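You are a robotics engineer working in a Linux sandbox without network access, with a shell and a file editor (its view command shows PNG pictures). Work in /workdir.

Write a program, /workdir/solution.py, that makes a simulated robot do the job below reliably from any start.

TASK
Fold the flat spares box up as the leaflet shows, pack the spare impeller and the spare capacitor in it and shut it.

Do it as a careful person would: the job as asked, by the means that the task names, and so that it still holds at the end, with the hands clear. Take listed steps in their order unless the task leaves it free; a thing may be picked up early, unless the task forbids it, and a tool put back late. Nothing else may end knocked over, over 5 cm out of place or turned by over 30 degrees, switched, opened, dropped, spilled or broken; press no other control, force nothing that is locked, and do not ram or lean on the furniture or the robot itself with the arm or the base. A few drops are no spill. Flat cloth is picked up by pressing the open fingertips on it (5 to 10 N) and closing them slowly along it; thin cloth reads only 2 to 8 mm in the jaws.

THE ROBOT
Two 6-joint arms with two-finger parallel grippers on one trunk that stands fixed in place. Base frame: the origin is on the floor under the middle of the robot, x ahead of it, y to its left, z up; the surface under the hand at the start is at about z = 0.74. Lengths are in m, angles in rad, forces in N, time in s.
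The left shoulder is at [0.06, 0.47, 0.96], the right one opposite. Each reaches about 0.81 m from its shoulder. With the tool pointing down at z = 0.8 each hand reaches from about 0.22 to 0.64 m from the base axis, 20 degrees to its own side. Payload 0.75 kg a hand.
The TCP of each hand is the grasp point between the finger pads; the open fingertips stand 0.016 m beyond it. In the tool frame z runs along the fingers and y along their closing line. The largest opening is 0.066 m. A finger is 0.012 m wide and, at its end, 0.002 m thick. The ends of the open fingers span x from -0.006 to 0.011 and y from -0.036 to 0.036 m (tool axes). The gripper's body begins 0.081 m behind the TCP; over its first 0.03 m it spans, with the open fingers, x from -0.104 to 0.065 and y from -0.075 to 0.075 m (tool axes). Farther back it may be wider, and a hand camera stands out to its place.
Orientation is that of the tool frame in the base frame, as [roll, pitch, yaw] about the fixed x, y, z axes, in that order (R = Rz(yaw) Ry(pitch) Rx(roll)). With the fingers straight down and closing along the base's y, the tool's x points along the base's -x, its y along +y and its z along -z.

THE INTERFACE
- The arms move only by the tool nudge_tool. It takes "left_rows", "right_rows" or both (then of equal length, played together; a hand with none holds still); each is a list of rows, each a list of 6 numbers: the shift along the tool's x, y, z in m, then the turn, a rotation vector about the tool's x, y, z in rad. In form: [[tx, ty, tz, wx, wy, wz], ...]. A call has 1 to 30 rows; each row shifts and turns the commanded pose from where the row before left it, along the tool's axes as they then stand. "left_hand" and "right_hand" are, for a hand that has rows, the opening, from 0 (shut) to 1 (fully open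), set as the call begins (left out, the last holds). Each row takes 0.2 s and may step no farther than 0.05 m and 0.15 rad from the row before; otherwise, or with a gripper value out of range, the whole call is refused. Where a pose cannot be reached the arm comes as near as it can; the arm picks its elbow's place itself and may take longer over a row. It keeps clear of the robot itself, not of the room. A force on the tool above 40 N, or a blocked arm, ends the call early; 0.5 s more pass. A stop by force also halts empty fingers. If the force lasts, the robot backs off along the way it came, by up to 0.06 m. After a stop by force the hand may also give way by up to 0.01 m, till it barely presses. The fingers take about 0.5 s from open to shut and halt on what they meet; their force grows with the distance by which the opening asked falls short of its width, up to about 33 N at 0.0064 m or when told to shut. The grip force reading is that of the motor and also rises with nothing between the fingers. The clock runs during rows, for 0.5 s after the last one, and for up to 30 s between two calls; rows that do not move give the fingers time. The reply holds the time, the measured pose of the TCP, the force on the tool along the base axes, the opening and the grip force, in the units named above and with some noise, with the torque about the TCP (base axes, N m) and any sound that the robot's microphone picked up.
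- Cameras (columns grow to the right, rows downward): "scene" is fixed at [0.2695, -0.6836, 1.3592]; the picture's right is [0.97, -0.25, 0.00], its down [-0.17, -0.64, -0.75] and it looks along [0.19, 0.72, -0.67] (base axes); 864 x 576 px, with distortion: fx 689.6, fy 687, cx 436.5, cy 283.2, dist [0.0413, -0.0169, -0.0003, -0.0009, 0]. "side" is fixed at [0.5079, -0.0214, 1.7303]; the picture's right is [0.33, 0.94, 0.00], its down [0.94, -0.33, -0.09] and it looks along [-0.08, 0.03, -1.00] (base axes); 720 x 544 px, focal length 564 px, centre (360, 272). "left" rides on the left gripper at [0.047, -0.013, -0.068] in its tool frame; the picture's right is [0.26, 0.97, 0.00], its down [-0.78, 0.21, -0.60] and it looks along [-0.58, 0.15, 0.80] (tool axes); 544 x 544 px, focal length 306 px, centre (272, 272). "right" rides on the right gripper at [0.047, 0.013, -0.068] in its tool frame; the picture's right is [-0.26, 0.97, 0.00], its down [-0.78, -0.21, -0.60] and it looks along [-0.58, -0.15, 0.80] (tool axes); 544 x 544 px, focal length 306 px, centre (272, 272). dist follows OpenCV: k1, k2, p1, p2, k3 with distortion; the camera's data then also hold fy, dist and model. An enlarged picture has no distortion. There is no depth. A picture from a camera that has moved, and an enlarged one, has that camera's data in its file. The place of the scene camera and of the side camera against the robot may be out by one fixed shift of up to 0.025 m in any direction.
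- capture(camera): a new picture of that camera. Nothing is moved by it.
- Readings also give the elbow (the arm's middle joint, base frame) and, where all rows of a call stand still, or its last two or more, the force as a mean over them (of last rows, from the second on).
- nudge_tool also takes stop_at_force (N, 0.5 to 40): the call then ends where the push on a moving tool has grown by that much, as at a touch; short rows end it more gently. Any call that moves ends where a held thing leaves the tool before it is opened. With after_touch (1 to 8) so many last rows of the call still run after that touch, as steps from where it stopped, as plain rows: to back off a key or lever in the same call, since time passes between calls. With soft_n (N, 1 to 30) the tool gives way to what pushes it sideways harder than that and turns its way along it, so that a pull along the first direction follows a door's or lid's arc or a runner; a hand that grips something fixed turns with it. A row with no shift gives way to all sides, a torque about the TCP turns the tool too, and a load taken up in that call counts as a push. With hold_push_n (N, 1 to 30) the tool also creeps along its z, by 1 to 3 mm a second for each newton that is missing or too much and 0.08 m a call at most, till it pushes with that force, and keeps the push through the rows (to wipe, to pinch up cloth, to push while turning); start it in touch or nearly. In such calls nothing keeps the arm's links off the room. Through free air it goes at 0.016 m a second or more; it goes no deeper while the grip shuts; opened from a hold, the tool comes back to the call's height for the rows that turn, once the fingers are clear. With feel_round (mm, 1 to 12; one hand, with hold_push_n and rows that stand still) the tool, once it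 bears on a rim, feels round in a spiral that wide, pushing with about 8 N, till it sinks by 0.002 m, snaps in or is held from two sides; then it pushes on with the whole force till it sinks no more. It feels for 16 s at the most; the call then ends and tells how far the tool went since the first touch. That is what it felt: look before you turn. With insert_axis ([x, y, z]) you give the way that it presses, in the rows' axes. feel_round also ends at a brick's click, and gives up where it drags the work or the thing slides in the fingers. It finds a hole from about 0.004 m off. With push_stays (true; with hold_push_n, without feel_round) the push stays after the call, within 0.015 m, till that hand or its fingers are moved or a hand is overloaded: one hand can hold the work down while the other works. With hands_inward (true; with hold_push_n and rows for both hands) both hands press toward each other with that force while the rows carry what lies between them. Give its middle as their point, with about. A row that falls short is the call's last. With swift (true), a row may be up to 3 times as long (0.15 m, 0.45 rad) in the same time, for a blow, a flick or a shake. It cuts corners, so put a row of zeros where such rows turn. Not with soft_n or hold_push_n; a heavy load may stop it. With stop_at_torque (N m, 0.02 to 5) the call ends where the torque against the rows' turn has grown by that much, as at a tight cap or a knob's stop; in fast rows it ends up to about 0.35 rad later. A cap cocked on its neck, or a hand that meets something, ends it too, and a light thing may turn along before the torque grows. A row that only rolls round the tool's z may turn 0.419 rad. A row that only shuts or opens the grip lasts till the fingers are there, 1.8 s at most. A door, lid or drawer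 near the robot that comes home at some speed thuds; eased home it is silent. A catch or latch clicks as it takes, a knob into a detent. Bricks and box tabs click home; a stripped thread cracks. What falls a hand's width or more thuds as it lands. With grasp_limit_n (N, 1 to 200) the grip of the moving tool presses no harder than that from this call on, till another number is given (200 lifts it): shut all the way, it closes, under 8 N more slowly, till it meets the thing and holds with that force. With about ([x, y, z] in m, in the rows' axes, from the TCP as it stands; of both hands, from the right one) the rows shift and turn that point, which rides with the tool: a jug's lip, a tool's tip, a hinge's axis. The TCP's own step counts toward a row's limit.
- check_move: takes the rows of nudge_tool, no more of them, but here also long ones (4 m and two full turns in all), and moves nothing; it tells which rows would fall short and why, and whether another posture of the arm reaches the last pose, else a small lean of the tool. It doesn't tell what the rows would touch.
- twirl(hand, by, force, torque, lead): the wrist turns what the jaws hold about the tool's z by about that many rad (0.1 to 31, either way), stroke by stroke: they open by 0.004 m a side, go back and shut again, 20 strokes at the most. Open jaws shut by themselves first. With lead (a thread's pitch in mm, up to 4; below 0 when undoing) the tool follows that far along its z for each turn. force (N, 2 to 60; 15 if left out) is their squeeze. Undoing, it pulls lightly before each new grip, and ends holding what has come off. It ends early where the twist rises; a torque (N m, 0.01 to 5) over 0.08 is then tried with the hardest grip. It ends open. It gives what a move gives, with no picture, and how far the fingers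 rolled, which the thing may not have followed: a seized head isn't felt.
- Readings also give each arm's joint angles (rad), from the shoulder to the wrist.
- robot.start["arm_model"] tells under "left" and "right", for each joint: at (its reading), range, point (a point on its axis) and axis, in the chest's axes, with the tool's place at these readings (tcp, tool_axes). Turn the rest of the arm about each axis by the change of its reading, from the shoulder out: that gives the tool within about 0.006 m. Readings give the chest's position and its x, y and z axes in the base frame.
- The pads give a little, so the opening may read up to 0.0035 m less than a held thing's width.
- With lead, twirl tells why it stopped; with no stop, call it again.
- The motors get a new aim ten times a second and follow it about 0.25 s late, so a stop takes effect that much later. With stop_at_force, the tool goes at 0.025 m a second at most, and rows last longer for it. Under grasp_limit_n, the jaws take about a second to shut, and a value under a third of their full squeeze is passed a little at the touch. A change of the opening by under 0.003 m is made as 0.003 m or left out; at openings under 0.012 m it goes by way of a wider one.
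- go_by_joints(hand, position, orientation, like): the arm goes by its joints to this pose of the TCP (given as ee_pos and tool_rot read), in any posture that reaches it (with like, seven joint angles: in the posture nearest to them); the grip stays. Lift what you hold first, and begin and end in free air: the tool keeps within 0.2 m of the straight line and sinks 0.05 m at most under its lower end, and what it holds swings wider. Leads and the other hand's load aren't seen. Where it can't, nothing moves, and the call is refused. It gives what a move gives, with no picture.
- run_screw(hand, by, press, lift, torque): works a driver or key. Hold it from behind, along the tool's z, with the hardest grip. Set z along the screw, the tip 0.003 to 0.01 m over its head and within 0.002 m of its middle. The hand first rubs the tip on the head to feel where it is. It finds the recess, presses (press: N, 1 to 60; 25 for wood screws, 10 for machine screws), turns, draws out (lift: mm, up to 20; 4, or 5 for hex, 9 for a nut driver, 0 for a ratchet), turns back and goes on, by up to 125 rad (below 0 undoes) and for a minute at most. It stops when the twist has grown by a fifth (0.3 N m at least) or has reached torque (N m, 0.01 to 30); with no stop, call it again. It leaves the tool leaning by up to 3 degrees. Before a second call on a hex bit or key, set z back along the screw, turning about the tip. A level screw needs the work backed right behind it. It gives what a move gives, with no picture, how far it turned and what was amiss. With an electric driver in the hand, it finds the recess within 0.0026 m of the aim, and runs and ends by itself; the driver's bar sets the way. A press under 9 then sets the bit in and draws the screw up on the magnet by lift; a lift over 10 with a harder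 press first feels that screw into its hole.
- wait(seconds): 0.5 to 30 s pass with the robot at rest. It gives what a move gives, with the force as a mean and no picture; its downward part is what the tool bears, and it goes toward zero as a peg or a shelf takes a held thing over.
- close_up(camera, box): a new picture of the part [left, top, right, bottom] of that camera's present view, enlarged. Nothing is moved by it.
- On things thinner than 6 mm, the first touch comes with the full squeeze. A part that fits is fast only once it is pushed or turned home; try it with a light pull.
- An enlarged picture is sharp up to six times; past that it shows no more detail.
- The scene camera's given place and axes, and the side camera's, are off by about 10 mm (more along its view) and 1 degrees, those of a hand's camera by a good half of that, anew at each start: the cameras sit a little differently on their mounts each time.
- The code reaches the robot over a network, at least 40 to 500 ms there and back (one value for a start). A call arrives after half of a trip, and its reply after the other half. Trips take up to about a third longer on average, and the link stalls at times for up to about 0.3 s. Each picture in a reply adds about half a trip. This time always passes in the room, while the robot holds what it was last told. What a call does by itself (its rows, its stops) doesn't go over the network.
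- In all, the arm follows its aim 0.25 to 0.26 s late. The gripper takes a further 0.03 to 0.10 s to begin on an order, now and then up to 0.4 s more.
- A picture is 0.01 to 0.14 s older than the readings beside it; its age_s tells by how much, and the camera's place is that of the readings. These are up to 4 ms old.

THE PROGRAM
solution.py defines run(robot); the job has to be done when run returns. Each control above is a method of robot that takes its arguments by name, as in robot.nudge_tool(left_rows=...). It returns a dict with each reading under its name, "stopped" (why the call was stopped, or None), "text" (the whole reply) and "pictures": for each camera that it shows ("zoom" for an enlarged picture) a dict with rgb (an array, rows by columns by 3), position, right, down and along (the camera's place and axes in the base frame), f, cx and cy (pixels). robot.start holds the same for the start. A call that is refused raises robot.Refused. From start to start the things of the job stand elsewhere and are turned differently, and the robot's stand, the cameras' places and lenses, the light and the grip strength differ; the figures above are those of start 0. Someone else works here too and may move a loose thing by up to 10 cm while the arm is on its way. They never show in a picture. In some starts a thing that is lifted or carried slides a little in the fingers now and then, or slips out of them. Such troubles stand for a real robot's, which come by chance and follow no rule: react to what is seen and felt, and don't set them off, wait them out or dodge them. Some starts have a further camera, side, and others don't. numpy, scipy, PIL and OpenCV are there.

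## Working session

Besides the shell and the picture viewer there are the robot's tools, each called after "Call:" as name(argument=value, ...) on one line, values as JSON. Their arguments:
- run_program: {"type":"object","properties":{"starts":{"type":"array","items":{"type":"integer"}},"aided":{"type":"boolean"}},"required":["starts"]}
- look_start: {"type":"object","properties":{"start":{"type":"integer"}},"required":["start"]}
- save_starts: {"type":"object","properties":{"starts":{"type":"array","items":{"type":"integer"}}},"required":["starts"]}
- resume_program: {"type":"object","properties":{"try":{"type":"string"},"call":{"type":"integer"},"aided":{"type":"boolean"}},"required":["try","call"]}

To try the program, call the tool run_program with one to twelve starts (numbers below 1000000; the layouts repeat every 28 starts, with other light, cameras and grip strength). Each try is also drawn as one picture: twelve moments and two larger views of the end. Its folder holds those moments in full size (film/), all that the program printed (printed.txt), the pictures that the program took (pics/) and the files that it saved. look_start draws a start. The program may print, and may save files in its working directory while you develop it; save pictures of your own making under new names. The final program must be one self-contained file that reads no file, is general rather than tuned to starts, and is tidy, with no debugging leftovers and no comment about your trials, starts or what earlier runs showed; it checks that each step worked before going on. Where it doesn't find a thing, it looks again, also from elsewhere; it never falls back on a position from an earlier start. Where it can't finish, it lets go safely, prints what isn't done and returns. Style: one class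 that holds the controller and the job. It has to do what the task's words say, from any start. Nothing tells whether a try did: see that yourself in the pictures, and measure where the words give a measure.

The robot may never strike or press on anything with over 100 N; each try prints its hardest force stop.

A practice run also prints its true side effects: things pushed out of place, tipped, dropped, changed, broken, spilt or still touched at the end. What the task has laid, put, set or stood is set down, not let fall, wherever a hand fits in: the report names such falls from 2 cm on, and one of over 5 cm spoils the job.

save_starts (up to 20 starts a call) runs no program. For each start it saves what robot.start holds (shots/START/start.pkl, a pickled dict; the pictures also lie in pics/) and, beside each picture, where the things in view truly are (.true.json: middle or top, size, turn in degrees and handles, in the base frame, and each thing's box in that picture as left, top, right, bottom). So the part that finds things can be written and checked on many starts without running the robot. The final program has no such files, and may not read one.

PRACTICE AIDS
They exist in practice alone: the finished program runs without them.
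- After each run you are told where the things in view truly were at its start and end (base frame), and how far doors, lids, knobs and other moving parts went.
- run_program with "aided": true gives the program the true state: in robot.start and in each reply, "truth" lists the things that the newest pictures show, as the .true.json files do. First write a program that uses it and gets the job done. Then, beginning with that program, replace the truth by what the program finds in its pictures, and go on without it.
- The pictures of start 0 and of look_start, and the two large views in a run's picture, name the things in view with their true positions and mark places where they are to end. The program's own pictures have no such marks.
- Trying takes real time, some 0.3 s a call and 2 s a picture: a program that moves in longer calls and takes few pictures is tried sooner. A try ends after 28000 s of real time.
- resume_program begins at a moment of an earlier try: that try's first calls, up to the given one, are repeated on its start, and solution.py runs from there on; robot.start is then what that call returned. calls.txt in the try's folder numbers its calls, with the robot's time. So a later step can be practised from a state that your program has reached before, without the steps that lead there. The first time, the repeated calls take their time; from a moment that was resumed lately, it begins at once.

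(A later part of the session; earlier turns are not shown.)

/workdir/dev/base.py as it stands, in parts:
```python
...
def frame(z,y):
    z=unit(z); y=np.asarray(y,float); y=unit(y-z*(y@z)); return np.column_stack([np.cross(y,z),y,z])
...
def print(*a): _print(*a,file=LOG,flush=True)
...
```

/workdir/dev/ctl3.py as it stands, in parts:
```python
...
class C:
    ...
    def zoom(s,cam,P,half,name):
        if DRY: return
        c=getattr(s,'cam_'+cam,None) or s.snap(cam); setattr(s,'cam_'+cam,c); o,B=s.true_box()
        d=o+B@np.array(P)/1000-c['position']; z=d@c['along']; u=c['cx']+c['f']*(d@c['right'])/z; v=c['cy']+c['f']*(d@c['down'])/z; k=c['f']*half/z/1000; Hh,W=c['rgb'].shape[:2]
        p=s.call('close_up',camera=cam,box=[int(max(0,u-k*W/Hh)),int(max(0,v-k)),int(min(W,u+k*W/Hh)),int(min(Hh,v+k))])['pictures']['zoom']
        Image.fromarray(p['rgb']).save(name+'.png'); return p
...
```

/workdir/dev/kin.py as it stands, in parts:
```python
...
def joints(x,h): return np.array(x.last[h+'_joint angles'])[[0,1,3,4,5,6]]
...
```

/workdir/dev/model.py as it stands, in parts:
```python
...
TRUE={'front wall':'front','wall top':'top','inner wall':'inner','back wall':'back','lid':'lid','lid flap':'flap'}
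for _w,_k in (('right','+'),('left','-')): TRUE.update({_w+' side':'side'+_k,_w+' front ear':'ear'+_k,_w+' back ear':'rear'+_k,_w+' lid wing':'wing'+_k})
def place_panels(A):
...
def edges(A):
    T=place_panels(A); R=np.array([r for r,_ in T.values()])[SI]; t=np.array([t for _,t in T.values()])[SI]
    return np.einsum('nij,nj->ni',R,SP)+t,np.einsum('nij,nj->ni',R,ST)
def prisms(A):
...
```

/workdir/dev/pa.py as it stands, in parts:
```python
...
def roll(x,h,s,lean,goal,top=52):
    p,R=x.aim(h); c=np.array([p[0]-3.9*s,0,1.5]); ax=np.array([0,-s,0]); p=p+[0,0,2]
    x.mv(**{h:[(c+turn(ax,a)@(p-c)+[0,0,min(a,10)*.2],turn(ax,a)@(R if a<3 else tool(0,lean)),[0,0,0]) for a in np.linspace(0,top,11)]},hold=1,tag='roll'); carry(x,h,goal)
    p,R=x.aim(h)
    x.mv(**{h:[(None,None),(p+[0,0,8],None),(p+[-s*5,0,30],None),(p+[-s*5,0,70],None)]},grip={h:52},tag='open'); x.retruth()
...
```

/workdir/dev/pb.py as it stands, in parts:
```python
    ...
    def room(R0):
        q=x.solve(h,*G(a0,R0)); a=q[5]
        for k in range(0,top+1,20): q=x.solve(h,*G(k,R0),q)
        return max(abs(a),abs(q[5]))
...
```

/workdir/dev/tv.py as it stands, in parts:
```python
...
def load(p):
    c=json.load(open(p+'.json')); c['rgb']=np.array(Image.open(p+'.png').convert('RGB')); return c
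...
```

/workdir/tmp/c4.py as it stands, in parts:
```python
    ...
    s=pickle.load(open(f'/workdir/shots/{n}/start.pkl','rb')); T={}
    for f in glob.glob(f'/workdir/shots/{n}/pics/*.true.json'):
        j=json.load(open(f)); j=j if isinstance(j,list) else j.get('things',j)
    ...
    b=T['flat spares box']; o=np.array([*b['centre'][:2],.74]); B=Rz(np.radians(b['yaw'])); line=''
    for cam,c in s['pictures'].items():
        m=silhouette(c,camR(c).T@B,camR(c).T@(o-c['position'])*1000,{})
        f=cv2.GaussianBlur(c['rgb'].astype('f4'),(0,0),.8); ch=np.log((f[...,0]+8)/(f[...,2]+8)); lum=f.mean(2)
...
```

```bash
cd /workdir; mkdir -p dev/old2 new; cp dev/*.py dev/old2/; cat > new/f0_geometry.py <<'E'
"""Fold the flat spares box, pack the impeller and the capacitor in it and shut it.

Lengths are in mm, forces in N, joint angles in rad and all other angles in degrees.
The job is laid out in the box frame: its origin lies under the middle of the bottom,
y points to the lid, z up and x away from the robot.
"""
import cv2
import numpy as np
from scipy.spatial.transform import Rotation

HANDS = ('left', 'right')
X, Y, Z = np.eye(3)
MIRROR = np.diag([1., -1., 1.])
TABLE = 740.

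# The right arm; the left one is its mirror image.
SHOULDER = np.array([60., -470., 960.])
UPPER_ARM, CRANK, FOREARM, HAND = np.hypot(300, 60), np.arctan2(60, 300), 300., 200.
JOINT_STIFFNESS = np.array([200e3, 285e3, 400e3, 70e3, 300e3, 19e3])
OPEN = 66.

# A fingertip in the tool frame: its end, its two corners along x and its thickness.
TIP_Z, TIP_X, TIP_THICKNESS = 16., (-2., 7.8), 2.3

# The rig's errors, and their spread: each arm's joint offsets, each camera's turn and shift.
RIG = {'left': slice(0, 12), 'right': slice(12, 24), 'scene': slice(24, 30), 'side': slice(30, 36)}
RIG_SPREAD = np.r_[np.tile(np.repeat([.02, .04, .005, .8], 3), 2), np.tile(np.repeat([.02, 15.], 3), 2)]

# The blank. A panel is (parent, point on its crease, direction away from the crease, outline).
CARD = 2.9
SIDE_X, SIDE_EDGE, EAR_Y, EAR_EDGE, WING_X = 96.5, 144., 73.3, 142.3, 92.1
FRONT_Y, TOP_Y, INNER_Y, INNER_EDGE = -76.7, -123.7, -130.4, -175.6
BACK_Y, LID_Y, FLAP_Y, FLAP_EDGE = 76.5, 123.4, 266.5, 305.
CENTRE_PANELS = {
    'base': (None, None, None, [(SIDE_X, FRONT_Y), (SIDE_X, BACK_Y)]),
    'front': ('base', (0, FRONT_Y), (0, -1), [(98, TOP_Y), (98, FRONT_Y)]),
    'top': ('front', (0, TOP_Y), (0, -1), [(94, INNER_Y), (94, TOP_Y)]),
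    'inner': ('top', (0, INNER_Y), (0, -1), [(91.2, INNER_EDGE), (94, INNER_Y)]),
    'back': ('base', (0, BACK_Y), (0, 1), [(96.7, BACK_Y), (96.7, LID_Y)]),
    'lid': ('back', (0, LID_Y), (0, 1), [(92.8, LID_Y), (92.8, FLAP_Y)]),
    'flap': ('lid', (0, FLAP_Y), (0, 1), [(87.4, FLAP_Y), (76, FLAP_EDGE)])}
PAIRED_PANELS = {
    'side': ('base', (SIDE_X, 0), (1, 0), [(SIDE_X, -EAR_Y), (SIDE_EDGE, -EAR_Y), (SIDE_EDGE, EAR_Y), (SIDE_X, EAR_Y)]),
    'front ear': ('side', (0, -EAR_Y), (0, -1),
                  [(100.4, -133), (132.2, -133), (142.2, -113), (142.2, -EAR_Y), (100.4, -EAR_Y)]),
    'back ear': ('side', (0, EAR_Y), (0, 1),
                 [(100.4, EAR_Y), (142.2, EAR_Y), (142.2, 108.4), (132, 127.6), (100.4, 127.6)]),
    'wing': ('lid', (WING_X, 0), (1, 0),
             [(92.8, 128.6), (99.3, 130.3), (110.5, 140.1), (121.8, 154.9), (131.4, 172), (131.4, 243.7), (92.8, 259.5)]),
    'tab': ('inner', None, None, [(38, -178.5), (69.5, -178.5), (70.6, INNER_EDGE), (37, INNER_EDGE)])}
NEAR, FAR = -1, 1

# Card against the bench, as a step in the logarithm of red over blue.
CARD_STEP = 0.36


def unit(vector):
    return np.asarray(vector, float) / np.linalg.norm(vector)


def spin(vector):
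    """The rotation matrix of a rotation vector."""
    return Rotation.from_rotvec(vector).as_matrix()


def unspin(rotation):
    return Rotation.from_matrix(rotation).as_rotvec()


def turn(axis, degrees):
    return spin(np.asarray(axis, float) * np.radians(degrees))


def about_y(angle):
    return np.array([[np.cos(angle), 0, np.sin(angle)], [0, 1, 0], [-np.sin(angle), 0, np.cos(angle)]])


def about_z(angle):
    return np.array([[np.cos(angle), -np.sin(angle), 0], [np.sin(angle), np.cos(angle), 0], [0, 0, 1]])


def down(heading, lean=0.):
    """The tool pointing down, its closing line at this heading, its tips leaning toward its own x."""
    closing = about_z(np.radians(heading)) @ X
    return np.column_stack([np.cross(closing, -Z), closing, -Z]) @ about_y(np.radians(lean))


def forward(hand, q):
    """Place and rotation of the tool at these joint angles."""
    forearm = about_z(q[0]) @ about_y(q[1] + q[2])
    rotation = forearm @ about_z(q[3]) @ about_y(q[4]) @ about_z(q[5])
    place = (SHOULDER + about_z(q[0]) @ about_y(q[1] + CRANK) @ Z * UPPER_ARM
             + forearm @ Z * FOREARM + rotation @ Z * HAND)
    return (MIRROR @ place, MIRROR @ rotation @ MIRROR) if hand == 'left' else (place, rotation)


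def inverse(hand, place, rotation, near=None):
    """Joint angles for a tool pose: with the wrist bent down, or else nearest to the given ones."""
    if hand == 'left':
        place, rotation = MIRROR @ place, MIRROR @ rotation @ MIRROR
    wrist = place - rotation @ Z * HAND - SHOULDER
    reach = np.linalg.norm(wrist)
    if reach >= UPPER_ARM + FOREARM:
        raise RuntimeError(f'the {hand} hand cannot reach far enough')
    pan, slope = np.arctan2(wrist[1], wrist[0]), np.arctan2(np.hypot(*wrist[:2]), wrist[2])
    upper = slope - np.arccos((UPPER_ARM ** 2 + reach ** 2 - FOREARM ** 2) / (2 * UPPER_ARM * reach))
    lower = slope + np.arccos((FOREARM ** 2 + reach ** 2 - UPPER_ARM ** 2) / (2 * FOREARM * reach))
    rest = (about_z(pan) @ about_y(lower)).T @ rotation
    both = [np.array([pan, upper - CRANK, lower - upper + CRANK, np.arctan2(s * rest[1, 2], s * rest[0, 2]),
                      s * np.arccos(np.clip(rest[2, 2], -1, 1)), np.arctan2(s * rest[2, 1], -s * rest[2, 0])])
            for s in (1, -1)]
    if near is None:
        return both[0]
    return min((q + 2 * np.pi * np.round((near - q) / (2 * np.pi)) for q in both), key=lambda q: np.abs(q - near).sum())


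def list_panels():
    """All panels, parents first; those that come in pairs are named (kind, NEAR or FAR)."""
    panels = {name: (*crease, np.array(half + [(-x, y) for x, y in half[::-1]], float))
              for name, (*crease, half) in CENTRE_PANELS.items()}
    for side in (NEAR, FAR):
        for kind, (parent, point, away, outline) in PAIRED_PANELS.items():
            flip = np.array([side, 1.])
            panels[kind, side] = ((parent, side) if parent in PAIRED_PANELS else parent,
                                  point and flip * point, away and flip * away, flip * outline)
    return panels


PANELS = list_panels()


def fold(angles):
    """For each panel the rotation and shift that take it from the flat blank to these crease angles."""
    placed = {}
    for name, (parent, point, away, _) in PANELS.items():
        rotation, shift = placed[parent] if parent else (np.eye(3), np.zeros(3))
        if angles.get(name):
            pivot, bend = np.r_[point, CARD / 2], turn([away[1], -away[0], 0], angles[name])
            rotation, shift = rotation @ bend, shift + rotation @ (pivot - bend @ pivot)
        placed[name] = rotation, shift
    return placed


def sample_edges():
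    """Points every 5 mm along the panels' edges, in pairs for the two faces: panel, place, direction."""
    rows = []
    for index, (*_, outline) in enumerate(PANELS.values()):
        for a, b in zip(outline, np.roll(outline, -1, 0)):
            count = int(np.linalg.norm(b - a) / 5)
            rows += [(index, *(a + (b - a) * (k + .5) / count), z, *unit(b - a), 0)
                     for k in range(count) for z in (0, CARD)]
    rows = np.array(rows)
    return rows[:, 0].astype(int), rows[:, 1:4], rows[:, 4:]


EDGE_PANEL, EDGE_POINT, EDGE_DIRECTION = sample_edges()


def edges(angles):
    """The edge samples and their directions at these crease angles."""
    rotations, shifts = (np.array(part)[EDGE_PANEL] for part in zip(*fold(angles).values()))
    return np.einsum('nij,nj->ni', rotations, EDGE_POINT) + shifts, np.einsum('nij,nj->ni', rotations, EDGE_DIRECTION)


def slabs(angles):
    """The corners of each panel at these crease angles."""
    return [np.array([(x, y, z) for z in (0, CARD) for x, y in PANELS[name][3]]) @ rotation.T + shift
            for name, (rotation, shift) in fold(angles).items()]


def finger_edges(gap):
    """Points on the outlines of the fingers in the tool frame, their directions and points further in."""
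    points, directions = [], []
    for side in (1, -1):
        inner, outer = side * gap / 2, side * (gap / 2 + TIP_THICKNESS)
        for start, direction, steps in (((TIP_X[0], inner), (-.347, side * .093, -1), np.linspace(2, 35, 12)),
                                        ((TIP_X[1], outer), (.208, side * .416, -1), np.linspace(2, 35, 12)),
                                        ((TIP_X[1], inner), (-1, 0, 0), np.linspace(1.2, 8.6, 10))):
            points += [np.r_[start, TIP_Z] + step * np.array(direction) for step in steps]
            directions += [unit(direction)] * len(steps)
    points = np.array(points)
    inside = np.c_[0 * points[:, 0], np.sign(points[:, 1]) * (gap / 2 + 1.75 + (TIP_Z - points[:, 2]) / 4), points[:, 2] - 3]
    return points, np.array(directions), inside


def project(picture, points):
    """Pixels of points that are given in the frame of the picture's camera."""
    depth = np.maximum(points[..., 2], 1.)
    a, b = points[..., 0] / depth, points[..., 1] / depth
    if picture.get('dist') is not None:
        k1, k2, p1, p2, k3 = picture['dist']
        r = np.minimum(a * a + b * b, 1.5)
        gain = 1 + k1 * r + k2 * r ** 2 + k3 * r ** 3
        a, b = a * gain + 2 * p1 * a * b + p2 * (r + 2 * a * a), b * gain + p1 * (r + 2 * b * b) + 2 * p2 * a * b
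    return np.stack([picture['cx'] - .5 + picture['f'] * a, picture['cy'] - .5 + picture.get('fy', picture['f']) * b], -1)


def across(picture, points, directions):
    """Unit normals, in the picture, of edges through these points."""
    along = project(picture, points + .1 * directions) - project(picture, points)
    return np.c_[-along[:, 1], along[:, 0]] / (np.linalg.norm(along, axis=1, keepdims=True) + 1e-12)


def sample(image, pixels):
    """Values of a one-channel image between its pixels; 0 outside it."""
    flat = pixels.reshape(-1, 2).astype('f4')
    grid = np.vstack([flat, np.zeros((-len(flat) % 1024 + 1024, 2), 'f4')]).reshape(-1, 1024, 2)
    return cv2.remap(image, grid, None, cv2.INTER_LINEAR).ravel()[:len(flat)].reshape(pixels.shape[:-1])


def falling_edges(image, pixels, normals, width):
    """Where the image falls most steeply along each normal, within so many pixels, and by how much."""
    steps = np.arange(-width - 1, width + 1.1, .5)
    values = sample(image, pixels[:, None] + steps[:, None] * normals[:, None])
    fall, steps = values[:, :-4] - values[:, 4:], steps[2:-2]
    best = np.argmax(fall * np.exp(-.3 * (steps / width) ** 2), 1)
    peak = fall[np.arange(len(best)), best]
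    weight = np.clip(fall - .6 * peak[:, None], 0, None) * (np.abs(steps - steps[best, None]) < 2)
    return pixels + normals * ((weight * steps).sum(1) / (weight.sum(1) + 1e-9))[:, None], peak


def silhouette(picture, bodies):
    """A mask of convex bodies whose corners are given in the camera's frame."""
    mask, nearest = np.zeros(picture['rgb'].shape[:2], 'u1'), 15.
    for corners in bodies:
        ahead, behind = corners[corners[:, 2] >= nearest], corners[corners[:, 2] < nearest]
        if len(ahead):
            part = (ahead[:, None, 2:] - nearest) / (ahead[:, None, 2:] - behind[:, 2:])
            cut = (ahead[:, None] + (behind - ahead[:, None]) * part).reshape(-1, 3)
            pixels = np.clip(project(picture, np.vstack([ahead, cut])), -1e5, 1e5)
            cv2.fillConvexPoly(mask, cv2.convexHull(np.round(pixels * 16).astype('i4')), 1, shift=4)
    return mask.astype('f4')


E
cat > new/f1_motion.py <<'E'
class BoxPacker:
    """Calibrates the arms on the blank, tracks the box in the cameras and does the job."""

    def __init__(self, robot):
        self.robot, self.reply = robot, robot.start
        self.cameras = [name for name in RIG if name in HANDS or name in robot.start['pictures']]
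        self.rig, self.rig_weight = np.zeros(36), np.diag(RIG_SPREAD ** -2)
        # The box frame is left-handed when the lid lies on the right, so that one plan serves both ways.
        self.origin, self.axes, self.angles = np.array([400., -60., TABLE]), np.eye(3), {}
        self.front, self.rear, self.handed = 'right', 'left', np.eye(3)
        self.tip = {hand: self.fingertip() for hand in HANDS}
        self.joints, self.command, self.trailing, self.force = {}, {}, {}, {}

    # ------------------------------------------------------------------ moving

    def call(self, control, **arguments):
        reply = getattr(self.robot, control)(**arguments)
        if 'left_ee_pos' in reply:
            self.reply = reply
        return reply

    def gap(self, hand):
        return self.reply[hand + '_finger_gap'] * 1000

    def push(self, hand):
        """The force on the tool, in the box frame."""
        return self.axes.T @ self.reply[hand + '_force']

    def reading(self, hand):
        """The pose of the tool as the robot reads it."""
        return (np.array(self.reply[hand + '_ee_pos']) * 1000,
                Rotation.from_euler('xyz', self.reply[hand + '_tool_rot']).as_matrix())

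    def read_joints(self, hand):
        return inverse(hand, *self.reading(hand), np.delete(self.reply[hand + '_joint angles'], 2))

    @staticmethod
    def fingertip(y=0., x=sum(TIP_X) / 2):
        """A point at the end of the fingers, in the tool frame."""
        return np.array([x, y, TIP_Z])

    def pose(self, hand, q):
        """The true place of the hand's working tip and the rotation of its tool, in the box frame."""
        place, rotation = forward(hand, q + self.rig[RIG[hand]][:6])
        rotation = self.axes.T @ rotation @ self.handed
        return self.axes.T @ (place - self.origin) + rotation @ self.tip[hand], rotation

    def aim(self, hand):
        return self.pose(hand, self.joints[hand])

    def place(self, hand):
        """Where the working tip has got to."""
        return self.pose(hand, self.read_joints(hand))[0]

    def solve(self, hand, place, rotation, near=None):
        """The joint readings at which the working tip truly has this pose."""
        offsets = self.rig[RIG[hand]][:6]
        return inverse(hand, self.origin + self.axes @ (place - rotation @ self.tip[hand]),
                       self.axes @ rotation @ self.handed, None if near is None else near + offsets) - offsets

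    def restart(self, hand, q=None):
        """Set the robot's command to known joint angles; by default to where the arm stands."""
        q = self.read_joints(hand) if q is None else q
        place, rotation = forward(hand, q)
        self.call('go_by_joints', hand=hand, position=(place / 1000).tolist(),
                  orientation=Rotation.from_matrix(rotation).as_euler('xyz').tolist(), like=np.insert(q, 2, 0).tolist())
        self.joints[hand], self.command[hand] = q, (place, rotation)
        self.trailing[hand], self.force[hand] = np.zeros(6), np.zeros(3)

    def lead(self, hand, q, force):
        """The pose to command so that the soft arm comes to q and pushes with this force."""
        self.trailing[hand] = np.clip(self.trailing[hand] + (q - self.joints[hand]) / .002, -1, 1)
        self.joints[hand], self.force[hand] = q, force
        place, rotation = forward('right', q)
        outward = about_z(q[0]) @ X
        wrist = (place - rotation @ Z * HAND - SHOULDER) @ outward / 1000
        overhang = rotation @ Z @ outward * HAND / 1000
        sag = np.array([0, 55 * wrist + 20 * overhang - 2.5, 5.3, -1.5, 1, 0]) / 1000
        friction = np.array([3, 4.5 + 35 * wrist, 9.3, 2.5, 6.2, 3.2]) / 1000
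        levers = (np.array([forward(hand, q + step)[0] for step in np.eye(6) * 1e-5]) - forward(hand, q)[0]) / 1e-5
        return forward(hand, q + self.trailing[hand] * friction - sag + levers @ self.axes @ force / JOINT_STIFFNESS)

    def follow(self, paths, gaps, **options):
        """Run equally long paths of (joint angles, force). Returns whether they ran to their end."""
        rows = {hand: [] for hand in paths}
        for steps in zip(*paths.values()):
            shifts = {}
            for hand, (q, force) in zip(paths, steps):
                (place, rotation), goal = self.command[hand], self.lead(hand, q, force)
                shifts[hand] = rotation.T @ (goal[0] - place) / 1000, unspin(rotation.T @ goal[1])
                self.command[hand] = goal
            parts = 1 + int(max(max(np.linalg.norm(v) / .049, np.linalg.norm(w) / .148) for v, w in shifts.values()))
            for hand, (v, w) in shifts.items():
                rows[hand] += [(np.r_[spin(w * k / parts).T @ v, w] / parts).tolist() for k in range(parts)]
        options.update({hand + '_hand': gap / OPEN for hand, gap in gaps.items()})
        for first in range(0, max(map(len, rows.values())), 30):
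            reply = self.call('nudge_tool', **{hand + '_rows': r[first:first + 30] for hand, r in rows.items()}, **options)
            if reply['stopped']:
                for hand in HANDS:
                    self.restart(hand)
                return False
        return True

    def move(self, goals, gaps=None, step=25., stay=0, **options):
        """Move working tips in straight lines through their goals, each (place, rotation, force).

        What is None or left out of a goal is kept. The force is what the tip exerts on top of holding its place.
        """
        count = max(map(len, goals.values()))
        now = {hand: (*self.aim(hand), self.force[hand]) for hand in goals}
        near, paths = dict(self.joints), {hand: [] for hand in goals}
        for k in range(count):
            ahead = {hand: [old if new is None else np.asarray(new, float)
                            for old, new in zip(now[hand], (*way[min(k, len(way) - 1)], None, None))]
                     for hand, way in goals.items()}
            turns = {hand: unspin(now[hand][1].T @ ahead[hand][1]) for hand in goals}
            parts = 1 + int(max(max(np.linalg.norm(ahead[hand][0] - now[hand][0]) / step,
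                                    np.linalg.norm(turns[hand]) / .14) for hand in goals))
            for hand in goals:
                (place, rotation, force), (end, _, end_force) = now[hand], ahead[hand]
                for part in np.arange(1, parts + 1) / parts:
                    near[hand] = self.solve(hand, place + (end - place) * part, rotation @ spin(turns[hand] * part), near[hand])
                    paths[hand].append((near[hand], force + (end_force - force) * part))
            now = ahead
        return self.follow({hand: path + path[-1:] * stay for hand, path in paths.items()}, gaps or {}, **options)

    def go(self, hand, *goals, gap=None, **options):
        """The same for one hand."""
        return self.move({hand: goals or [()]}, None if gap is None else {hand: gap}, **options)

    def swing(self, goals, gaps=None):
        """Go through free air by the joints, to a (place, rotation) for each hand."""
        ends = {hand: self.solve(hand, np.asarray(place, float), rotation) for hand, (place, rotation) in goals.items()}
        parts = 1 + int(max(np.max(np.abs(q - self.joints[hand]) / [.08, .08, .1, .14, .14, .14]) for hand, q in ends.items()))
        paths = {hand: [(step, np.zeros(3)) for step in np.linspace(self.joints[hand], q, parts + 1)[1:]]
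                 for hand, q in ends.items()}
        if not self.follow(paths, gaps or {}):
            raise RuntimeError('an arm was stopped on its way')

E
cat > new/f2_sight.py <<'E'
    # ------------------------------------------------------------------ seeing

    def camera(self, view):
        """The true place and axes (right, down, along) of the camera that took a view."""
        errors, (place, axes) = self.rig[RIG[view['camera']]], view['mount']
        place, axes = place + errors[-3:], spin(errors[-6:-3]) @ axes
        if view['camera'] in HANDS:
            tool, rotation = forward(view['camera'], view['joints'] + errors[:6])
            place, axes = tool + rotation @ place, rotation @ axes
        return place + view['slack'][3:], spin(view['slack'][:3]) @ axes

    def to_camera(self, view):
        """The rotation and shift from the box frame to the camera's."""
        place, axes = self.camera(view)
        return axes.T @ self.axes, axes.T @ (self.origin - place)

    def as_view(self, camera, picture):
        """A picture with its camera's given mount, on the tool or in the room."""
        u, _, v = np.linalg.svd(np.column_stack([picture['right'], picture['down'], picture['along']]))
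        view = dict(picture, camera=camera, slack=np.zeros(6), mount=(np.array(picture['position']) * 1000, u @ v))
        if camera in HANDS:
            place, rotation = self.reading(camera)
            view.update(joints=self.read_joints(camera), mount=(rotation.T @ (view['mount'][0] - place), rotation.T @ u @ v))
        return view

    def view(self, camera, whole=False):
        """A new view; a fixed camera zooms in on the box. What is too dark to judge, as the robot, is masked."""
        if camera in HANDS or whole:
            picture = self.call('capture', camera=camera)['pictures'][camera]
        else:
            first = self.as_view(camera, self.robot.start['pictures'][camera])
            rotation, shift = self.to_camera(first)
            pixels = project(first, np.vstack(slabs(self.angles)) @ rotation.T + shift)
            margin, size = 40 * first['f'] / shift[2], first['rgb'].shape[1::-1]
            window = np.r_[np.clip(pixels.min(0) - margin, 0, np.subtract(size, 40)), np.clip(pixels.max(0) + margin, 40, size)]
            picture = self.call('close_up', camera=camera, box=window.astype(int).tolist())['pictures']['zoom']
        return self.with_maps(self.as_view(camera, picture))

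    def with_maps(self, view):
        rgb = cv2.GaussianBlur(view['rgb'].astype('f4'), (0, 0), .8)
        view['light'], view['warmth'] = rgb.mean(2), np.log((rgb[..., 0] + 8) / (rgb[..., 2] + 8))
        inside = self.box_mask(view) > 0
        inside |= inside.sum() < 500
        card = view['warmth'] > np.percentile(view['warmth'][inside], 85) - CARD_STEP / 2
        lit = card | (view['light'] > .45 * np.percentile(view['light'][card & inside], 60))
        lit = cv2.morphologyEx(lit.astype('f4'), cv2.MORPH_CLOSE, np.ones((13, 13), 'u1'))
        view['usable'] = cv2.erode(lit, np.ones((5, 5), 'u1'), borderValue=0)
        return view

    def box_mask(self, view):
        rotation, shift = self.to_camera(view)
        return silhouette(view, [corners @ rotation.T + shift for corners in slabs(self.angles)])

    def outline(self, view):
        """The edge samples that should show against the bench: index, pixel, outward normal, pixels per mm."""
        rotation, shift = self.to_camera(view)
        points, directions = edges(self.angles)
        points, directions = points @ rotation.T + shift, directions @ rotation.T
        mask, pixels, normals = self.box_mask(view), project(view, points), across(view, points, directions)
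        contrast = sample(mask, pixels - 1.3 * normals) - sample(mask, pixels + 1.3 * normals)
        normals *= np.sign(contrast)[:, None]
        scale = view['f'] / np.maximum(points[:, 2], 25)
        seen = (np.abs(contrast) > .55) & (points[:, 2] > 25) & (sample(1 - mask, pixels + normals * 2) > .5)
        seen &= np.abs((directions * points).sum(1)) < .95 * np.linalg.norm(points, axis=1)
        for distance in (3, 6):
            seen &= sample(mask, pixels + normals * scale[:, None] * distance) < .5
        lower_is_outer = ((pixels[::2] - pixels[1::2]) * (normals[::2] + normals[1::2])).sum(1) > 0
        both = seen[::2] & seen[1::2]
        seen[::2] &= ~both | lower_is_outer
        seen[1::2] &= ~both | ~lower_is_outer
        index = np.flatnonzero(seen)
        return index, pixels[index], normals[index], scale[index]

    @staticmethod
    def contrast(view, inner, outer):
        """How well pairs of pixels look like card and bench, from -0.3 for no step to 0.7."""
        step = np.clip((sample(view['warmth'], inner) - sample(view['warmth'], outer)) / CARD_STEP, 0, 1)
        return (step - .3) * sample(view['usable'], inner) * sample(view['usable'], outer)

    def search(self, views, reach, sweep, pitch):
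        """Slide the box up to reach and turn it up to sweep, to where its outline fits the views best."""
        steps = np.arange(-(reach // pitch), reach // pitch + 1) * pitch
        shifts = np.stack(np.meshgrid(steps, steps, [0.]), -1).reshape(-1, 1, 3)
        yaws = np.linspace(-sweep, sweep, 2 * int(2.6 * sweep / pitch) + 1)
        middle, scores = edges(self.angles)[0].mean(0) * (X + Y), np.zeros((len(yaws), len(shifts)))
        for view in views:
            index, _, normals, _ = (part[::2 if pitch < 6 else 3] for part in self.outline(view))
            rotation, shift = self.to_camera(view)
            points = edges(self.angles)[0][index] - middle
            outward = np.c_[normals, 0 * index] @ rotation * max(.8 * pitch, 2.)
            places = ((middle + shifts) @ rotation.T + shift).astype('f4')
            for k, yaw in enumerate(yaws):
                inner, outer = (project(view, ((points + side * outward) @ (rotation @ turn(Z, yaw)).T).astype('f4') + places)
                                for side in (-1, 1))
                scores[k] += self.contrast(view, inner, outer).sum(1)
        scores -= (shifts[:, 0] ** 2).sum(1) / reach ** 2 + (yaws[:, None] / sweep) ** 2
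        k, j = np.unravel_index(scores.argmax(), scores.shape)
        self.origin = self.origin + self.axes @ (middle + shifts[j, 0] - turn(Z, yaws[k]) @ middle)
        self.axes = self.axes @ turn(Z, yaws[k])

    def search_angle(self, views, name, spread):
        """Set one crease to the angle, near the expected one, at which the outline fits best."""
        expected, scores = self.angles.get(name, 0.), {}
        for change in np.linspace(-2.5 * spread, 2.5 * spread, 2 * int(2.5 * spread / 3) + 1):
            self.angles[name] = expected + change
            scores[expected + change] = -(change / spread) ** 2
            for view in views:
                _, pixels, normals, scale = self.outline(view)
                step = normals * scale[:, None] * 1.5
                scores[expected + change] += self.contrast(view, pixels - step, pixels + step).sum()
        self.angles[name] = max(scores, key=scores.get)

    def match(self, view, width):
        """The outline's samples that have an edge of card near by: index, that edge's pixel, normal."""
        index, pixels, normals, _ = self.outline(view)
        usable = sample(view['usable'], pixels[:, None] + np.linspace(-width - 1, width + 1, 7)[:, None] * normals[:, None])
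        usable = usable.min(1, initial=1) > .5
        targets, fall = falling_edges(view['warmth'], pixels, normals, width)
        found = usable & (fall > .16 * CARD_STEP)
        view['tested'] = usable.sum()
        return index[found], targets[found], normals[found]

    def camera_motions(self, view):
        """How the view's camera turns and shifts with each error of the rig."""
        motions, (place, axes) = np.zeros((36, 6)), self.camera(view)
        for k in range(36)[RIG[view['camera']]]:
            self.rig[k] += 1e-5
            moved, turned = self.camera(view)
            self.rig[k] -= 1e-5
            motions[k] = np.r_[unspin(turned @ axes.T), moved - place] / 1e-5
        return motions

    def fit(self, views, spread, creases=None, slack=(.003, .7), widths=(10, 6, 4, 2.5), learn=False):
        """Fit the box's pose and the given creases, and with learn the rig too, to the edges in the views.

        spread holds the expected errors of tilt, yaw (rad), place and height; creases those of their angles;
        slack those of each single view. Returns the standard errors of the pose and of the creases.
        """
        creases = creases or {}
        origin, axes, angles, rig = self.origin, self.axes, dict(self.angles), self.rig.copy()
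        first_rig = 6 + len(creases)
        first_slack = first_rig + 36
        prior = np.diag(np.r_[np.repeat(spread, [2, 1, 2, 1]), list(creases.values()), np.full(36, 1e-9),
                              np.tile(np.repeat(slack, 3), len(views))] ** -2.)
        if learn:
            prior[first_rig:first_slack, first_rig:first_slack] = self.rig_weight
        change = np.r_[np.zeros(first_slack), np.ravel([view['slack'] for view in views])]
        for width in widths:
            matches = [self.match(view, width) for view in views]
            for _ in range(2):
                weight, pull = prior.copy(), prior @ change
                points = edges(self.angles)[0]
                bends = [(edges({**self.angles, name: self.angles.get(name, 0) + .01})[0] - points) / .01 for name in creases]
                for k, (view, (index, targets, normals)) in enumerate(zip(views, matches)):
                    place, camera_axes = self.camera(view)
                    levers = points[index] @ self.axes.T
                    rays = levers + self.origin - place
                    misses = [((project(view, (rays + step) @ camera_axes) - targets) * normals).sum(1)
                              for step in (0, .01 * X, .01 * Y, .01 * Z)]
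                    miss, slope = misses[0], (np.array(misses[1:]) - misses[0]).T / .01
                    rows = np.zeros((len(index), len(change)))
                    rows[:, :6] = np.c_[np.cross(levers, slope), slope]
                    for j, bend in enumerate(bends):
                        rows[:, 6 + j] = (bend[index] @ self.axes.T * slope).sum(1)
                    by_camera = -np.c_[np.cross(rays, slope), slope]
                    rows[:, first_slack + 6 * k:][:, :6] = by_camera
                    if learn:
                        rows[:, first_rig:first_slack] = by_camera @ self.camera_motions(view).T
                    trust = 1 / (1 + (4 * miss / width) ** 2) / (width / 2) ** 2
                    weight += rows.T @ (rows * trust[:, None])
                    pull += rows.T @ (trust * miss)
                    view['fitted'] = (np.abs(miss) < 1.5).sum()
                change -= np.linalg.solve(weight, pull)
                self.axes, self.origin = spin(change[:3]) @ axes, origin + change[3:6]
                self.angles.update({name: angles.get(name, 0) + bend for name, bend in zip(creases, change[6:])})
                self.rig = rig + change[first_rig:first_slack]
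                for view, own in zip(views, change[first_slack:].reshape(-1, 6)):
                    view['slack'] = own.copy()
        errors = np.linalg.inv(weight)
        if learn:
            self.rig_weight = np.linalg.inv(errors[first_rig:first_slack, first_rig:first_slack])
        return np.sqrt(np.diag(errors))[:first_rig]

    def fit_mount(self, view):
        """The turn and shift of a hand's camera on its mount, from how it sees the open fingers."""
        shade = -np.log(view['light'] + 25)
        points, directions, inside = finger_edges(self.gap(view['camera']))
        place, axes = view['mount']
        normals = across(view, (points - place) @ axes, directions @ axes)
        normals *= np.sign(((project(view, (points - place) @ axes) - project(view, (inside - place) @ axes)) * normals).sum(1))[:, None]

        def pixels(error):
            return project(view, (points - place - error[3:]) @ spin(error[:3]) @ axes)

        steps = np.arange(-18., 18.1)
        shifts = np.stack(np.meshgrid(steps, steps, steps[::2]), -1).reshape(-1, 1, 3) @ axes.T
        tried, soft = project(view, (points - place - shifts) @ axes), cv2.GaussianBlur(shade, (0, 0), 1.3)
        shown = sample(np.ones_like(shade), tried + 6) * sample(np.ones_like(shade), tried - 6)
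        scores = (np.clip(sample(soft, tried - 3 * normals) - sample(soft, tried + 3 * normals), -.2, .5) * shown).sum(1)
        error, prior = np.r_[0, 0, 0, shifts[scores.argmax(), 0]], np.diag(np.repeat([.006, 6.], 3) ** -2.)
        for width in (10, 6, 4, 3):
            targets, fall = falling_edges(shade, pixels(error), normals, width)
            found = (fall > .12) & (sample(np.ones_like(shade), targets + width + 2) * sample(np.ones_like(shade), targets - width - 2) > .9)
            for _ in range(3):
                misses = [((pixels(error + step) - targets) * normals).sum(1)[found] for step in (np.zeros(6), *np.eye(6) * 1e-5)]
                rows, trust = (np.array(misses[1:]) - misses[0]).T / 1e-5, 1 / (1 + (4 * misses[0] / width) ** 2)
                error = error - np.linalg.solve(rows.T @ (rows * trust[:, None]) + prior, rows.T @ (trust * misses[0]) + prior @ error)
        return error

    def calibrate(self, views, reach):
        """Learn the rig's errors from views of the flat blank, after lining each view up by itself."""
        origin, axes = self.origin, self.axes
        for view in views:
            place, camera_axes = self.camera(view)
            self.search([view], reach, reach / 5, 3.)
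            back = axes @ self.axes.T
            view['slack'] = np.r_[unspin(back), origin + back @ (place - self.origin) - place]
            self.origin, self.axes = origin, axes
            self.fit([view], (1e-6,) * 4, slack=(.05, 20.), widths=(14, 10, 7, 5, 3))
        good = [view for view in views if view['fitted'] > max(35, .7 * view['tested'])]
        if any(sum(view['camera'] == hand for view in good) < 3 for hand in HANDS):
            return False
        self.fit(good, (1e-4, .2, 50., 2.), widths=(4, 4, 3, 2.5), learn=True)
        return sum(view['fitted'] for view in good) > .75 * sum(view['tested'] for view in good)

E
cat > tmp/t1.py <<'E'
import sys,pickle,time
src=''.join(open(f'/workdir/new/{f}.py').read() for f in('f0_geometry','f1_motion','f2_sight')); exec(src)
np.set_printoptions(precision=1,suppress=True,linewidth=200)
class R: pass
for st in (5,3,16,7):
    out,(o,B),start=pickle.load(open(f'/workdir/runs/050_start{st}/cal.pkl','rb')); r=R(); r.start=start; x=BoxPacker(r); t=time.time()
    V=[x.with_maps(x.as_view(c,p)) for c,p in start['pictures'].items()]
    x.search(V,200,180,12.); x.search(V,18,5,3.); print(st,x.origin-o*1000,np.degrees(unspin(x.axes@B.T)),round(time.time()-t,1))
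    V=[v for v in V if v['camera'] not in HANDS]; M={h:[] for h in HANDS}
    for h,c,rep,way in out:
        x.reply=rep; V.append(x.with_maps(x.as_view(h,c)))
        if len(M[h])<5: M[h].append(x.fit_mount(V[-1]))
    for h in HANDS: x.rig[RIG[h]][6:]=np.median(M[h],0); print('  mount',np.median(M[h],0)[3:],np.std(M[h],0)[3:],np.degrees(np.median(M[h],0)[:3]))
    if len(sys.argv)>1: s=RIG_SPREAD.copy(); s[9:12]=s[21:24]=8; x.rig_weight=np.diag(s**-2)
    t=time.time(); ok=x.calibrate(V,42); print('  ',ok,round(time.time()-t,1),x.origin-o*1000,np.degrees(unspin(x.axes@B.T)),[int(100*v['fitted']/max(1,v['tested'])) for v in V])
    S=np.array([v['slack'] for v in V]); print('   slack',np.median(np.abs(S[:,3:]),0),np.median(np.abs(np.degrees(S[:,:3])),0).round(2)*10)
    for h in HANDS: e=x.rig[RIG[h]]; print('  ',np.degrees(e[:9]),e[9:])
E
python tmp/t1.py free
```

```text
5 [  1.2 -17.2   0. ] [0.  0.  0.2] 1.7
  mount [-2.5 -1.   6.4] [0.8 0.4 0.3] [-0.   0.3 -0.2]
  mount [-4.3  2.8 -6.1] [0.2 0.3 0.2] [ 0.3 -0.4 -0.2]
   True 4.6 [1.2 0.2 0.5] [ 0.   0.  -0.2] [90, 83, 89, 99, 82, 87, 98, 74, 93, 92, 94, 76, 73, 95, 85, 87, 94, 82, 83, 75, 97, 99, 94, 100, 89, 87, 66, 82, 88, 92, 93, 98, 78, 93, 89, 92, 92, 89, 77, 87, 98, 84, 73, 85, 94, 88]
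   slack [0.1 0.2 0.1] [0.5 0.4 0.3]
   [-0.1  0.2 -0.4  0.2 -0.   2.8 -0.3  0.4 -0.2] [-2.2 -1.4  7.4]
   [ 0.7  0.5 -0.6 -1.9 -0.3 -0.7  0.6 -0.4 -0.2] [-3.7  3.3 -7.8]
3 [-11.4   3.5   0. ] [0.  0.  0.6] 2.0
  mount [0.1 1.8 9.1] [1.  0.7 0.3] [ 0.1 -0.1 -0.2]
  mount [-4.4 -2.   5.5] [0.6 0.4 0.2] [-0.2 -0.1  0.1]
   True 4.7 [ 4.8 -1.6 -1. ] [ 0.   0.  -0.4] [93, 70, 90, 94, 96, 97, 81, 100, 89, 90, 94, 92, 88, 95, 94, 85, 90, 87, 92, 82, 93, 97, 93, 98, 88, 97, 97, 87, 93, 93, 98, 98, 86, 85, 84, 96, 98, 97, 94, 99, 98, 81, 69, 82, 91, 96]
   slack [0.2 0.1 0.2] [0.5 0.3 0.3]
   [ 1.6  0.7 -1.1 -2.9 -2.2 -1.9  0.1 -0.3 -0.2] [1.1 2.1 9.6]
   [-0.2  0.5 -0.4 -0.8 -0.   0.7 -0.3 -0.3  0.2] [-3.7 -2.1  4. ]
16 [  2.2 -12.6   0. ] [0.  0.  1.6] 1.7
  mount [ 4.5 -0.1 -4.3] [0.7 0.6 0.4] [-0.1 -0.1  0.1]
  mount [ 7.4 -3.3  4.2] [0.4 0.5 0.3] [-0.1  0.2  0.1]
   True 4.6 [ 6.  -2.1 -0.2] [0.  0.  0.4] [98, 99, 93, 98, 97, 100, 98, 92, 100, 100, 100, 100, 95, 100, 98, 97, 100, 87, 91, 98, 96, 97, 96, 98, 97, 98, 87, 100, 98, 100, 98, 100, 99, 98, 95, 100, 100, 93, 93, 100, 98, 98, 98, 98, 97, 98]
   slack [0.1 0.2 0.1] [0.4 0.3 0.4]
   [-0.5 -0.2  0.   1.8 -1.8  2.2 -0.2 -0.3  0.1] [ 5.4 -0.6 -4.2]
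   [ 0.5  0.3 -0.2 -2.2 -1.4 -4.1 -0.2  0.2  0. ] [ 7.8 -3.8  2.9]
7 [8.1 3.5 0. ] [0.  0.  0.6] 1.9
  mount [3.4 5.4 2.1] [0.6 0.8 0.3] [ 0.1  0.2 -0.3]
  mount [ 4.7  1.6 -4.7] [0.5 0.4 0.4] [-0.3 -0.2  0.2]
   True 5.0 [ 7.6  0.6 -0.4] [0.  0.  0.3] [100, 94, 98, 100, 98, 97, 87, 100, 100, 98, 95, 98, 96, 100, 99, 95, 99, 86, 95, 92, 100, 98, 94, 95, 91, 95, 100, 92, 99, 100, 95, 100, 94, 87, 90, 89, 100, 88, 100, 100, 100, 96, 78, 74, 97, 96]
   slack [0.2 0.1 0.2] [0.4 0.4 0.3]
   [-0.6  0.2 -0.4  0.6 -0.7 -1.5 -0.2  0.2 -0.3] [3.8 5.  2.7]
   [ 1.1  0.7 -0.9 -2.4 -2.7  1.4 -0.3 -0.4  0.2] [ 5.7  1.6 -5.4]
```

```bash
cd /workdir; sed -i 's/TIP_Z, TIP_X, TIP_THICKNESS = 16., (-2., 7.8), 2.3/TIP_Z, TIP_X, TIP_THICKNESS = 16., (-1.5, 8.3), 2.3/' new/f0_geometry.py
cat > new/dv0.py <<'E'
# ---------------------------------------------------------------- development overlay
import pickle,copy,sys
from PIL import Image
QLO=np.array([-3.054,-1.815,0.035,-3.054,-1.833,-3.054]); QHI=np.array([3.054,1.222,3.107,3.054,2.199,3.054])
BOXES={'rail':(-28,22,-75,75,-108,-78),'motor':(-45,25,-40,40,-150,-90),'brk':(-105,-30,-23,23,-140,-81),'cam':(25,68,-32,32,-100,-58),'wrist':(-22,22,-35,35,-220,-140)}
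def _pts(b):
    lo,hi=np.array(b[::2],float),np.array(b[1::2],float); g=[np.linspace(l,u,max(2,int((u-l)/14)+1)) for l,u in zip(lo,hi)]
    G=np.stack(np.meshgrid(*g),-1).reshape(-1,3); return G[((G==lo)|(G==hi)).any(1)]
BP={k:_pts(b) for k,b in BOXES.items()}
def body(h,q,g):
    p,R=forward(h,q); w=p-R@Z*HAND; e=SHOULDER+about_z(q[0])@about_y(q[1]+CRANK)@Z*UPPER_ARM; e=MIRROR@e if h=='left' else e
    P={k:v@R.T+p for k,v in BP.items()}
    F=[(xx,s*(g/2+yy),16-d) for s in (1,-1) for d in np.linspace(0,60,9) for xx in (8.3+.21*d,-1.5-.35*d) for yy in (.09*d,2.3+min(.42*d,22))]
    P['fing']=np.array(F)@R.T+p
    u=unit(e-w); a=unit(np.cross(u,Z)); b=np.cross(u,a)
    P['arm']=np.array([w+u*d+a*i+b*j for d in range(0,300,25) for i in(-22,22) for j in(-22,22)])
    return P,p,R
def sdf(P,b):
    lo,hi=np.array(b[::2]),np.array(b[1::2]); d=np.maximum(lo-P,P-hi); return (np.linalg.norm(np.maximum(d,0),axis=1)+np.minimum(d.max(1),0)).min()
def wrist_reach(q): p,R=forward('right',q); return np.linalg.norm(p-R@Z*HAND-SHOULDER)
TRUE={'front wall':'front','wall top':'top','inner wall':'inner','back wall':'back','lid':'lid','lid flap':'flap'}
for _w,_k in (('right',1),('left',-1)): TRUE.update({_w+' side':('side',_k),_w+' front ear':('front ear',_k),_w+' back ear':('back ear',_k),_w+' lid wing':('wing',_k)})
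def short(n): return n if isinstance(n,str) else {'side':'side','front ear':'ear','back ear':'rear','wing':'wing'}[n[0]]+'-+'[n[1]>0]
E
cat > tmp/t2.py <<'E'
import json,glob
exec(''.join(open(f'/workdir/new/{f}.py').read() for f in('f0_geometry','f1_motion','f2_sight','dv0')))
class R: pass
r=R(); r.start=pickle.load(open('/workdir/shots/5/start.pkl','rb')); x=BoxPacker(r); base=x.as_view('right',r.start['pictures']['right'])
lay=[]
for n in (0,2,4,6,8,9,12,13,15,17,19):
    T={}
    for f in glob.glob(f'/workdir/shots/{n}/pics/*.true.json'):
        j=json.load(open(f)); j=j if isinstance(j,list) else j.get('things',j)
        for t in j: T[t['name']]=t
    b=T['flat spares box']; o=np.array([*b['centre'][:2],.74])*1000; B=turn(Z,b['yaw']); lay+=[(o,B),(MIRROR@o,MIRROR@B)]
fm=silhouette(base,[(np.array([(xx,s*(33+yy),16-d) for d in(0,70) for xx in (8.3+.21*d,-1.5-.35*d) for yy in (.09*d,2.3+.42*d)])-base['mount'][0])@base['mount'][1] for s in(1,-1)]); fm=cv2.dilate(fm,np.ones((25,25)))
def rot(hd,a,b): return turn(X,a)@turn(Y,b)@down(hd)
rng=np.random.default_rng(0); C=[]
while len(C)<130:
    c=(rng.choice(np.arange(320,470,20)),rng.choice(np.arange(-180,30,20)),rng.choice([100,130,160]),rng.choice(np.arange(0,360,30)),rng.choice(np.arange(-30,50,10)),rng.choice(np.arange(-30,31,10)))
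    try: q=inverse('right',np.array([c[0],c[1],740.+c[2]]),rot(*c[3:]))
    except RuntimeError: continue
    P=np.vstack(list(body('right',q,66)[0].values()))
    if abs(q[4])<.45 or min((q-QLO).min(),(QHI-q).min())<.2 or wrist_reach(q)>570 or P[:,2].min()<800 or sdf(P,(-500,165,-600,600,0,830))<35 or P[:,0].max()>560: continue
    v=dict(base,joints=q,slack=np.zeros(6)); I=[]; N=[]
    for x.origin,x.axes in lay:
        i,px,n,_=x.outline(v); k=sample(fm,px)<.5; i,n=i[k],n[k]; pl,ax=x.camera(v); L=edges({})[0][i]@x.axes.T; rays=L+x.origin-pl
        m=[(project(v,(rays+s)@ax)*n).sum(1) for s in (0,.01*X,.01*Y,.01*Z)]; g=(np.array(m[1:])-m[0]).T/.01; Jc=-np.c_[np.cross(rays,g),g]
        J=np.c_[np.c_[np.cross(L,g),g],Jc@x.camera_motions(v).T[:,12:24],Jc]; Hh=J.T@J/1.5; Hh[18:,18:]+=np.diag(np.repeat([.002,.5],3)**-2)
        I.append((Hh[:18,:18]-Hh[:18,18:]@np.linalg.solve(Hh[18:,18:],Hh[18:,:18]))*(len(i)>45)); N.append(len(i))
    if min(N)>40: C.append((c,q,np.array(I),min(N)))
W=[]
for p,Rr in [((270,-130,35),down(0)),((490,-130,35),down(180)),((270,-100,35),down(100)),((490,-100,35),down(60)),((390,-190,14),turn(X,52)@down(90)),((390,-100,20),down(90)),((520,-130,0),down(0,-22)),((390,120,0),down(0,30)),((390,-300,10),down(90)),((270,-200,60),turn(X,80)@down(90))]:
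    try: q=inverse('right',np.array(p)+[0,0,740.],Rr)
    except RuntimeError: print('skip',p); continue
    tp=lambda q:(lambda a,b:a+b@Z*16)(*forward('right',q)); W.append((tp(q),np.array([tp(q+e)-tp(q) for e in np.eye(6)*1e-5]).T/1e-5))
P0=np.diag(np.r_[1e-4,1e-4,.2,50,50,2,RIG_SPREAD[:12]]**-2)
def cost(S):
    out=[]
    for l,(o,B) in enumerate(lay):
        Cv=np.linalg.inv(P0+sum(C[k][2][l] for k in S)); e=0
        for p,J in W: G=np.c_[-np.cross(np.eye(3),p-o).T,-np.eye(3),J,np.zeros((3,6))]; e+=np.trace(G@Cv@G.T)
        out.append(np.sqrt(e/len(W)))
    return np.mean(out),max(out)
S=[]
for k in range(8):
    S.append(min((j for j in range(len(C)) if j not in S),key=lambda j:sum(cost(S+[j])))); print([int(v) for v in C[S[-1]][0]],np.degrees(C[S[-1]][1]).round(),C[S[-1]][3],np.round(cost(S),2))
E
time python tmp/t2.py
```

```text
skip (520, -130, 0)
[420, -120, 130, 270, 20, -20] [  44.   21.  104.   -1.   27. -131.] 81 [4.86 6.05]
[380, -180, 160, 90, 30, 30] [26. 30. 88. 38. 83.  6.] 108 [2.21 2.55]
[340, 0, 100, 60, -20, -30] [ 71.  52.  56. -35.  82. 104.] 57 [1.26 1.5 ]
[320, -180, 160, 120, 40, -10] [ 36.   1. 134.  66.  27. -46.] 88 [1.06 1.23]
[400, 20, 130, 330, 40, 20] [ 42.  49.  59.  47.  68. 138.] 78 [0.92 1.05]
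[380, -20, 100, 300, -20, -30] [  67.   51.   58.  -36.   79. -139.] 57 [0.82 0.91]
[360, -180, 130, 180, -30, -20] [ 59.  29.  94. -34.  76. -23.] 57 [0.76 0.84]
[420, -40, 100, 210, 30, 20] [  38.   49.   63.   38.   72. -101.] 65 [0.71 0.78]
real	0m27.997s
user	0m25.218s
sys	0m2.770s
```

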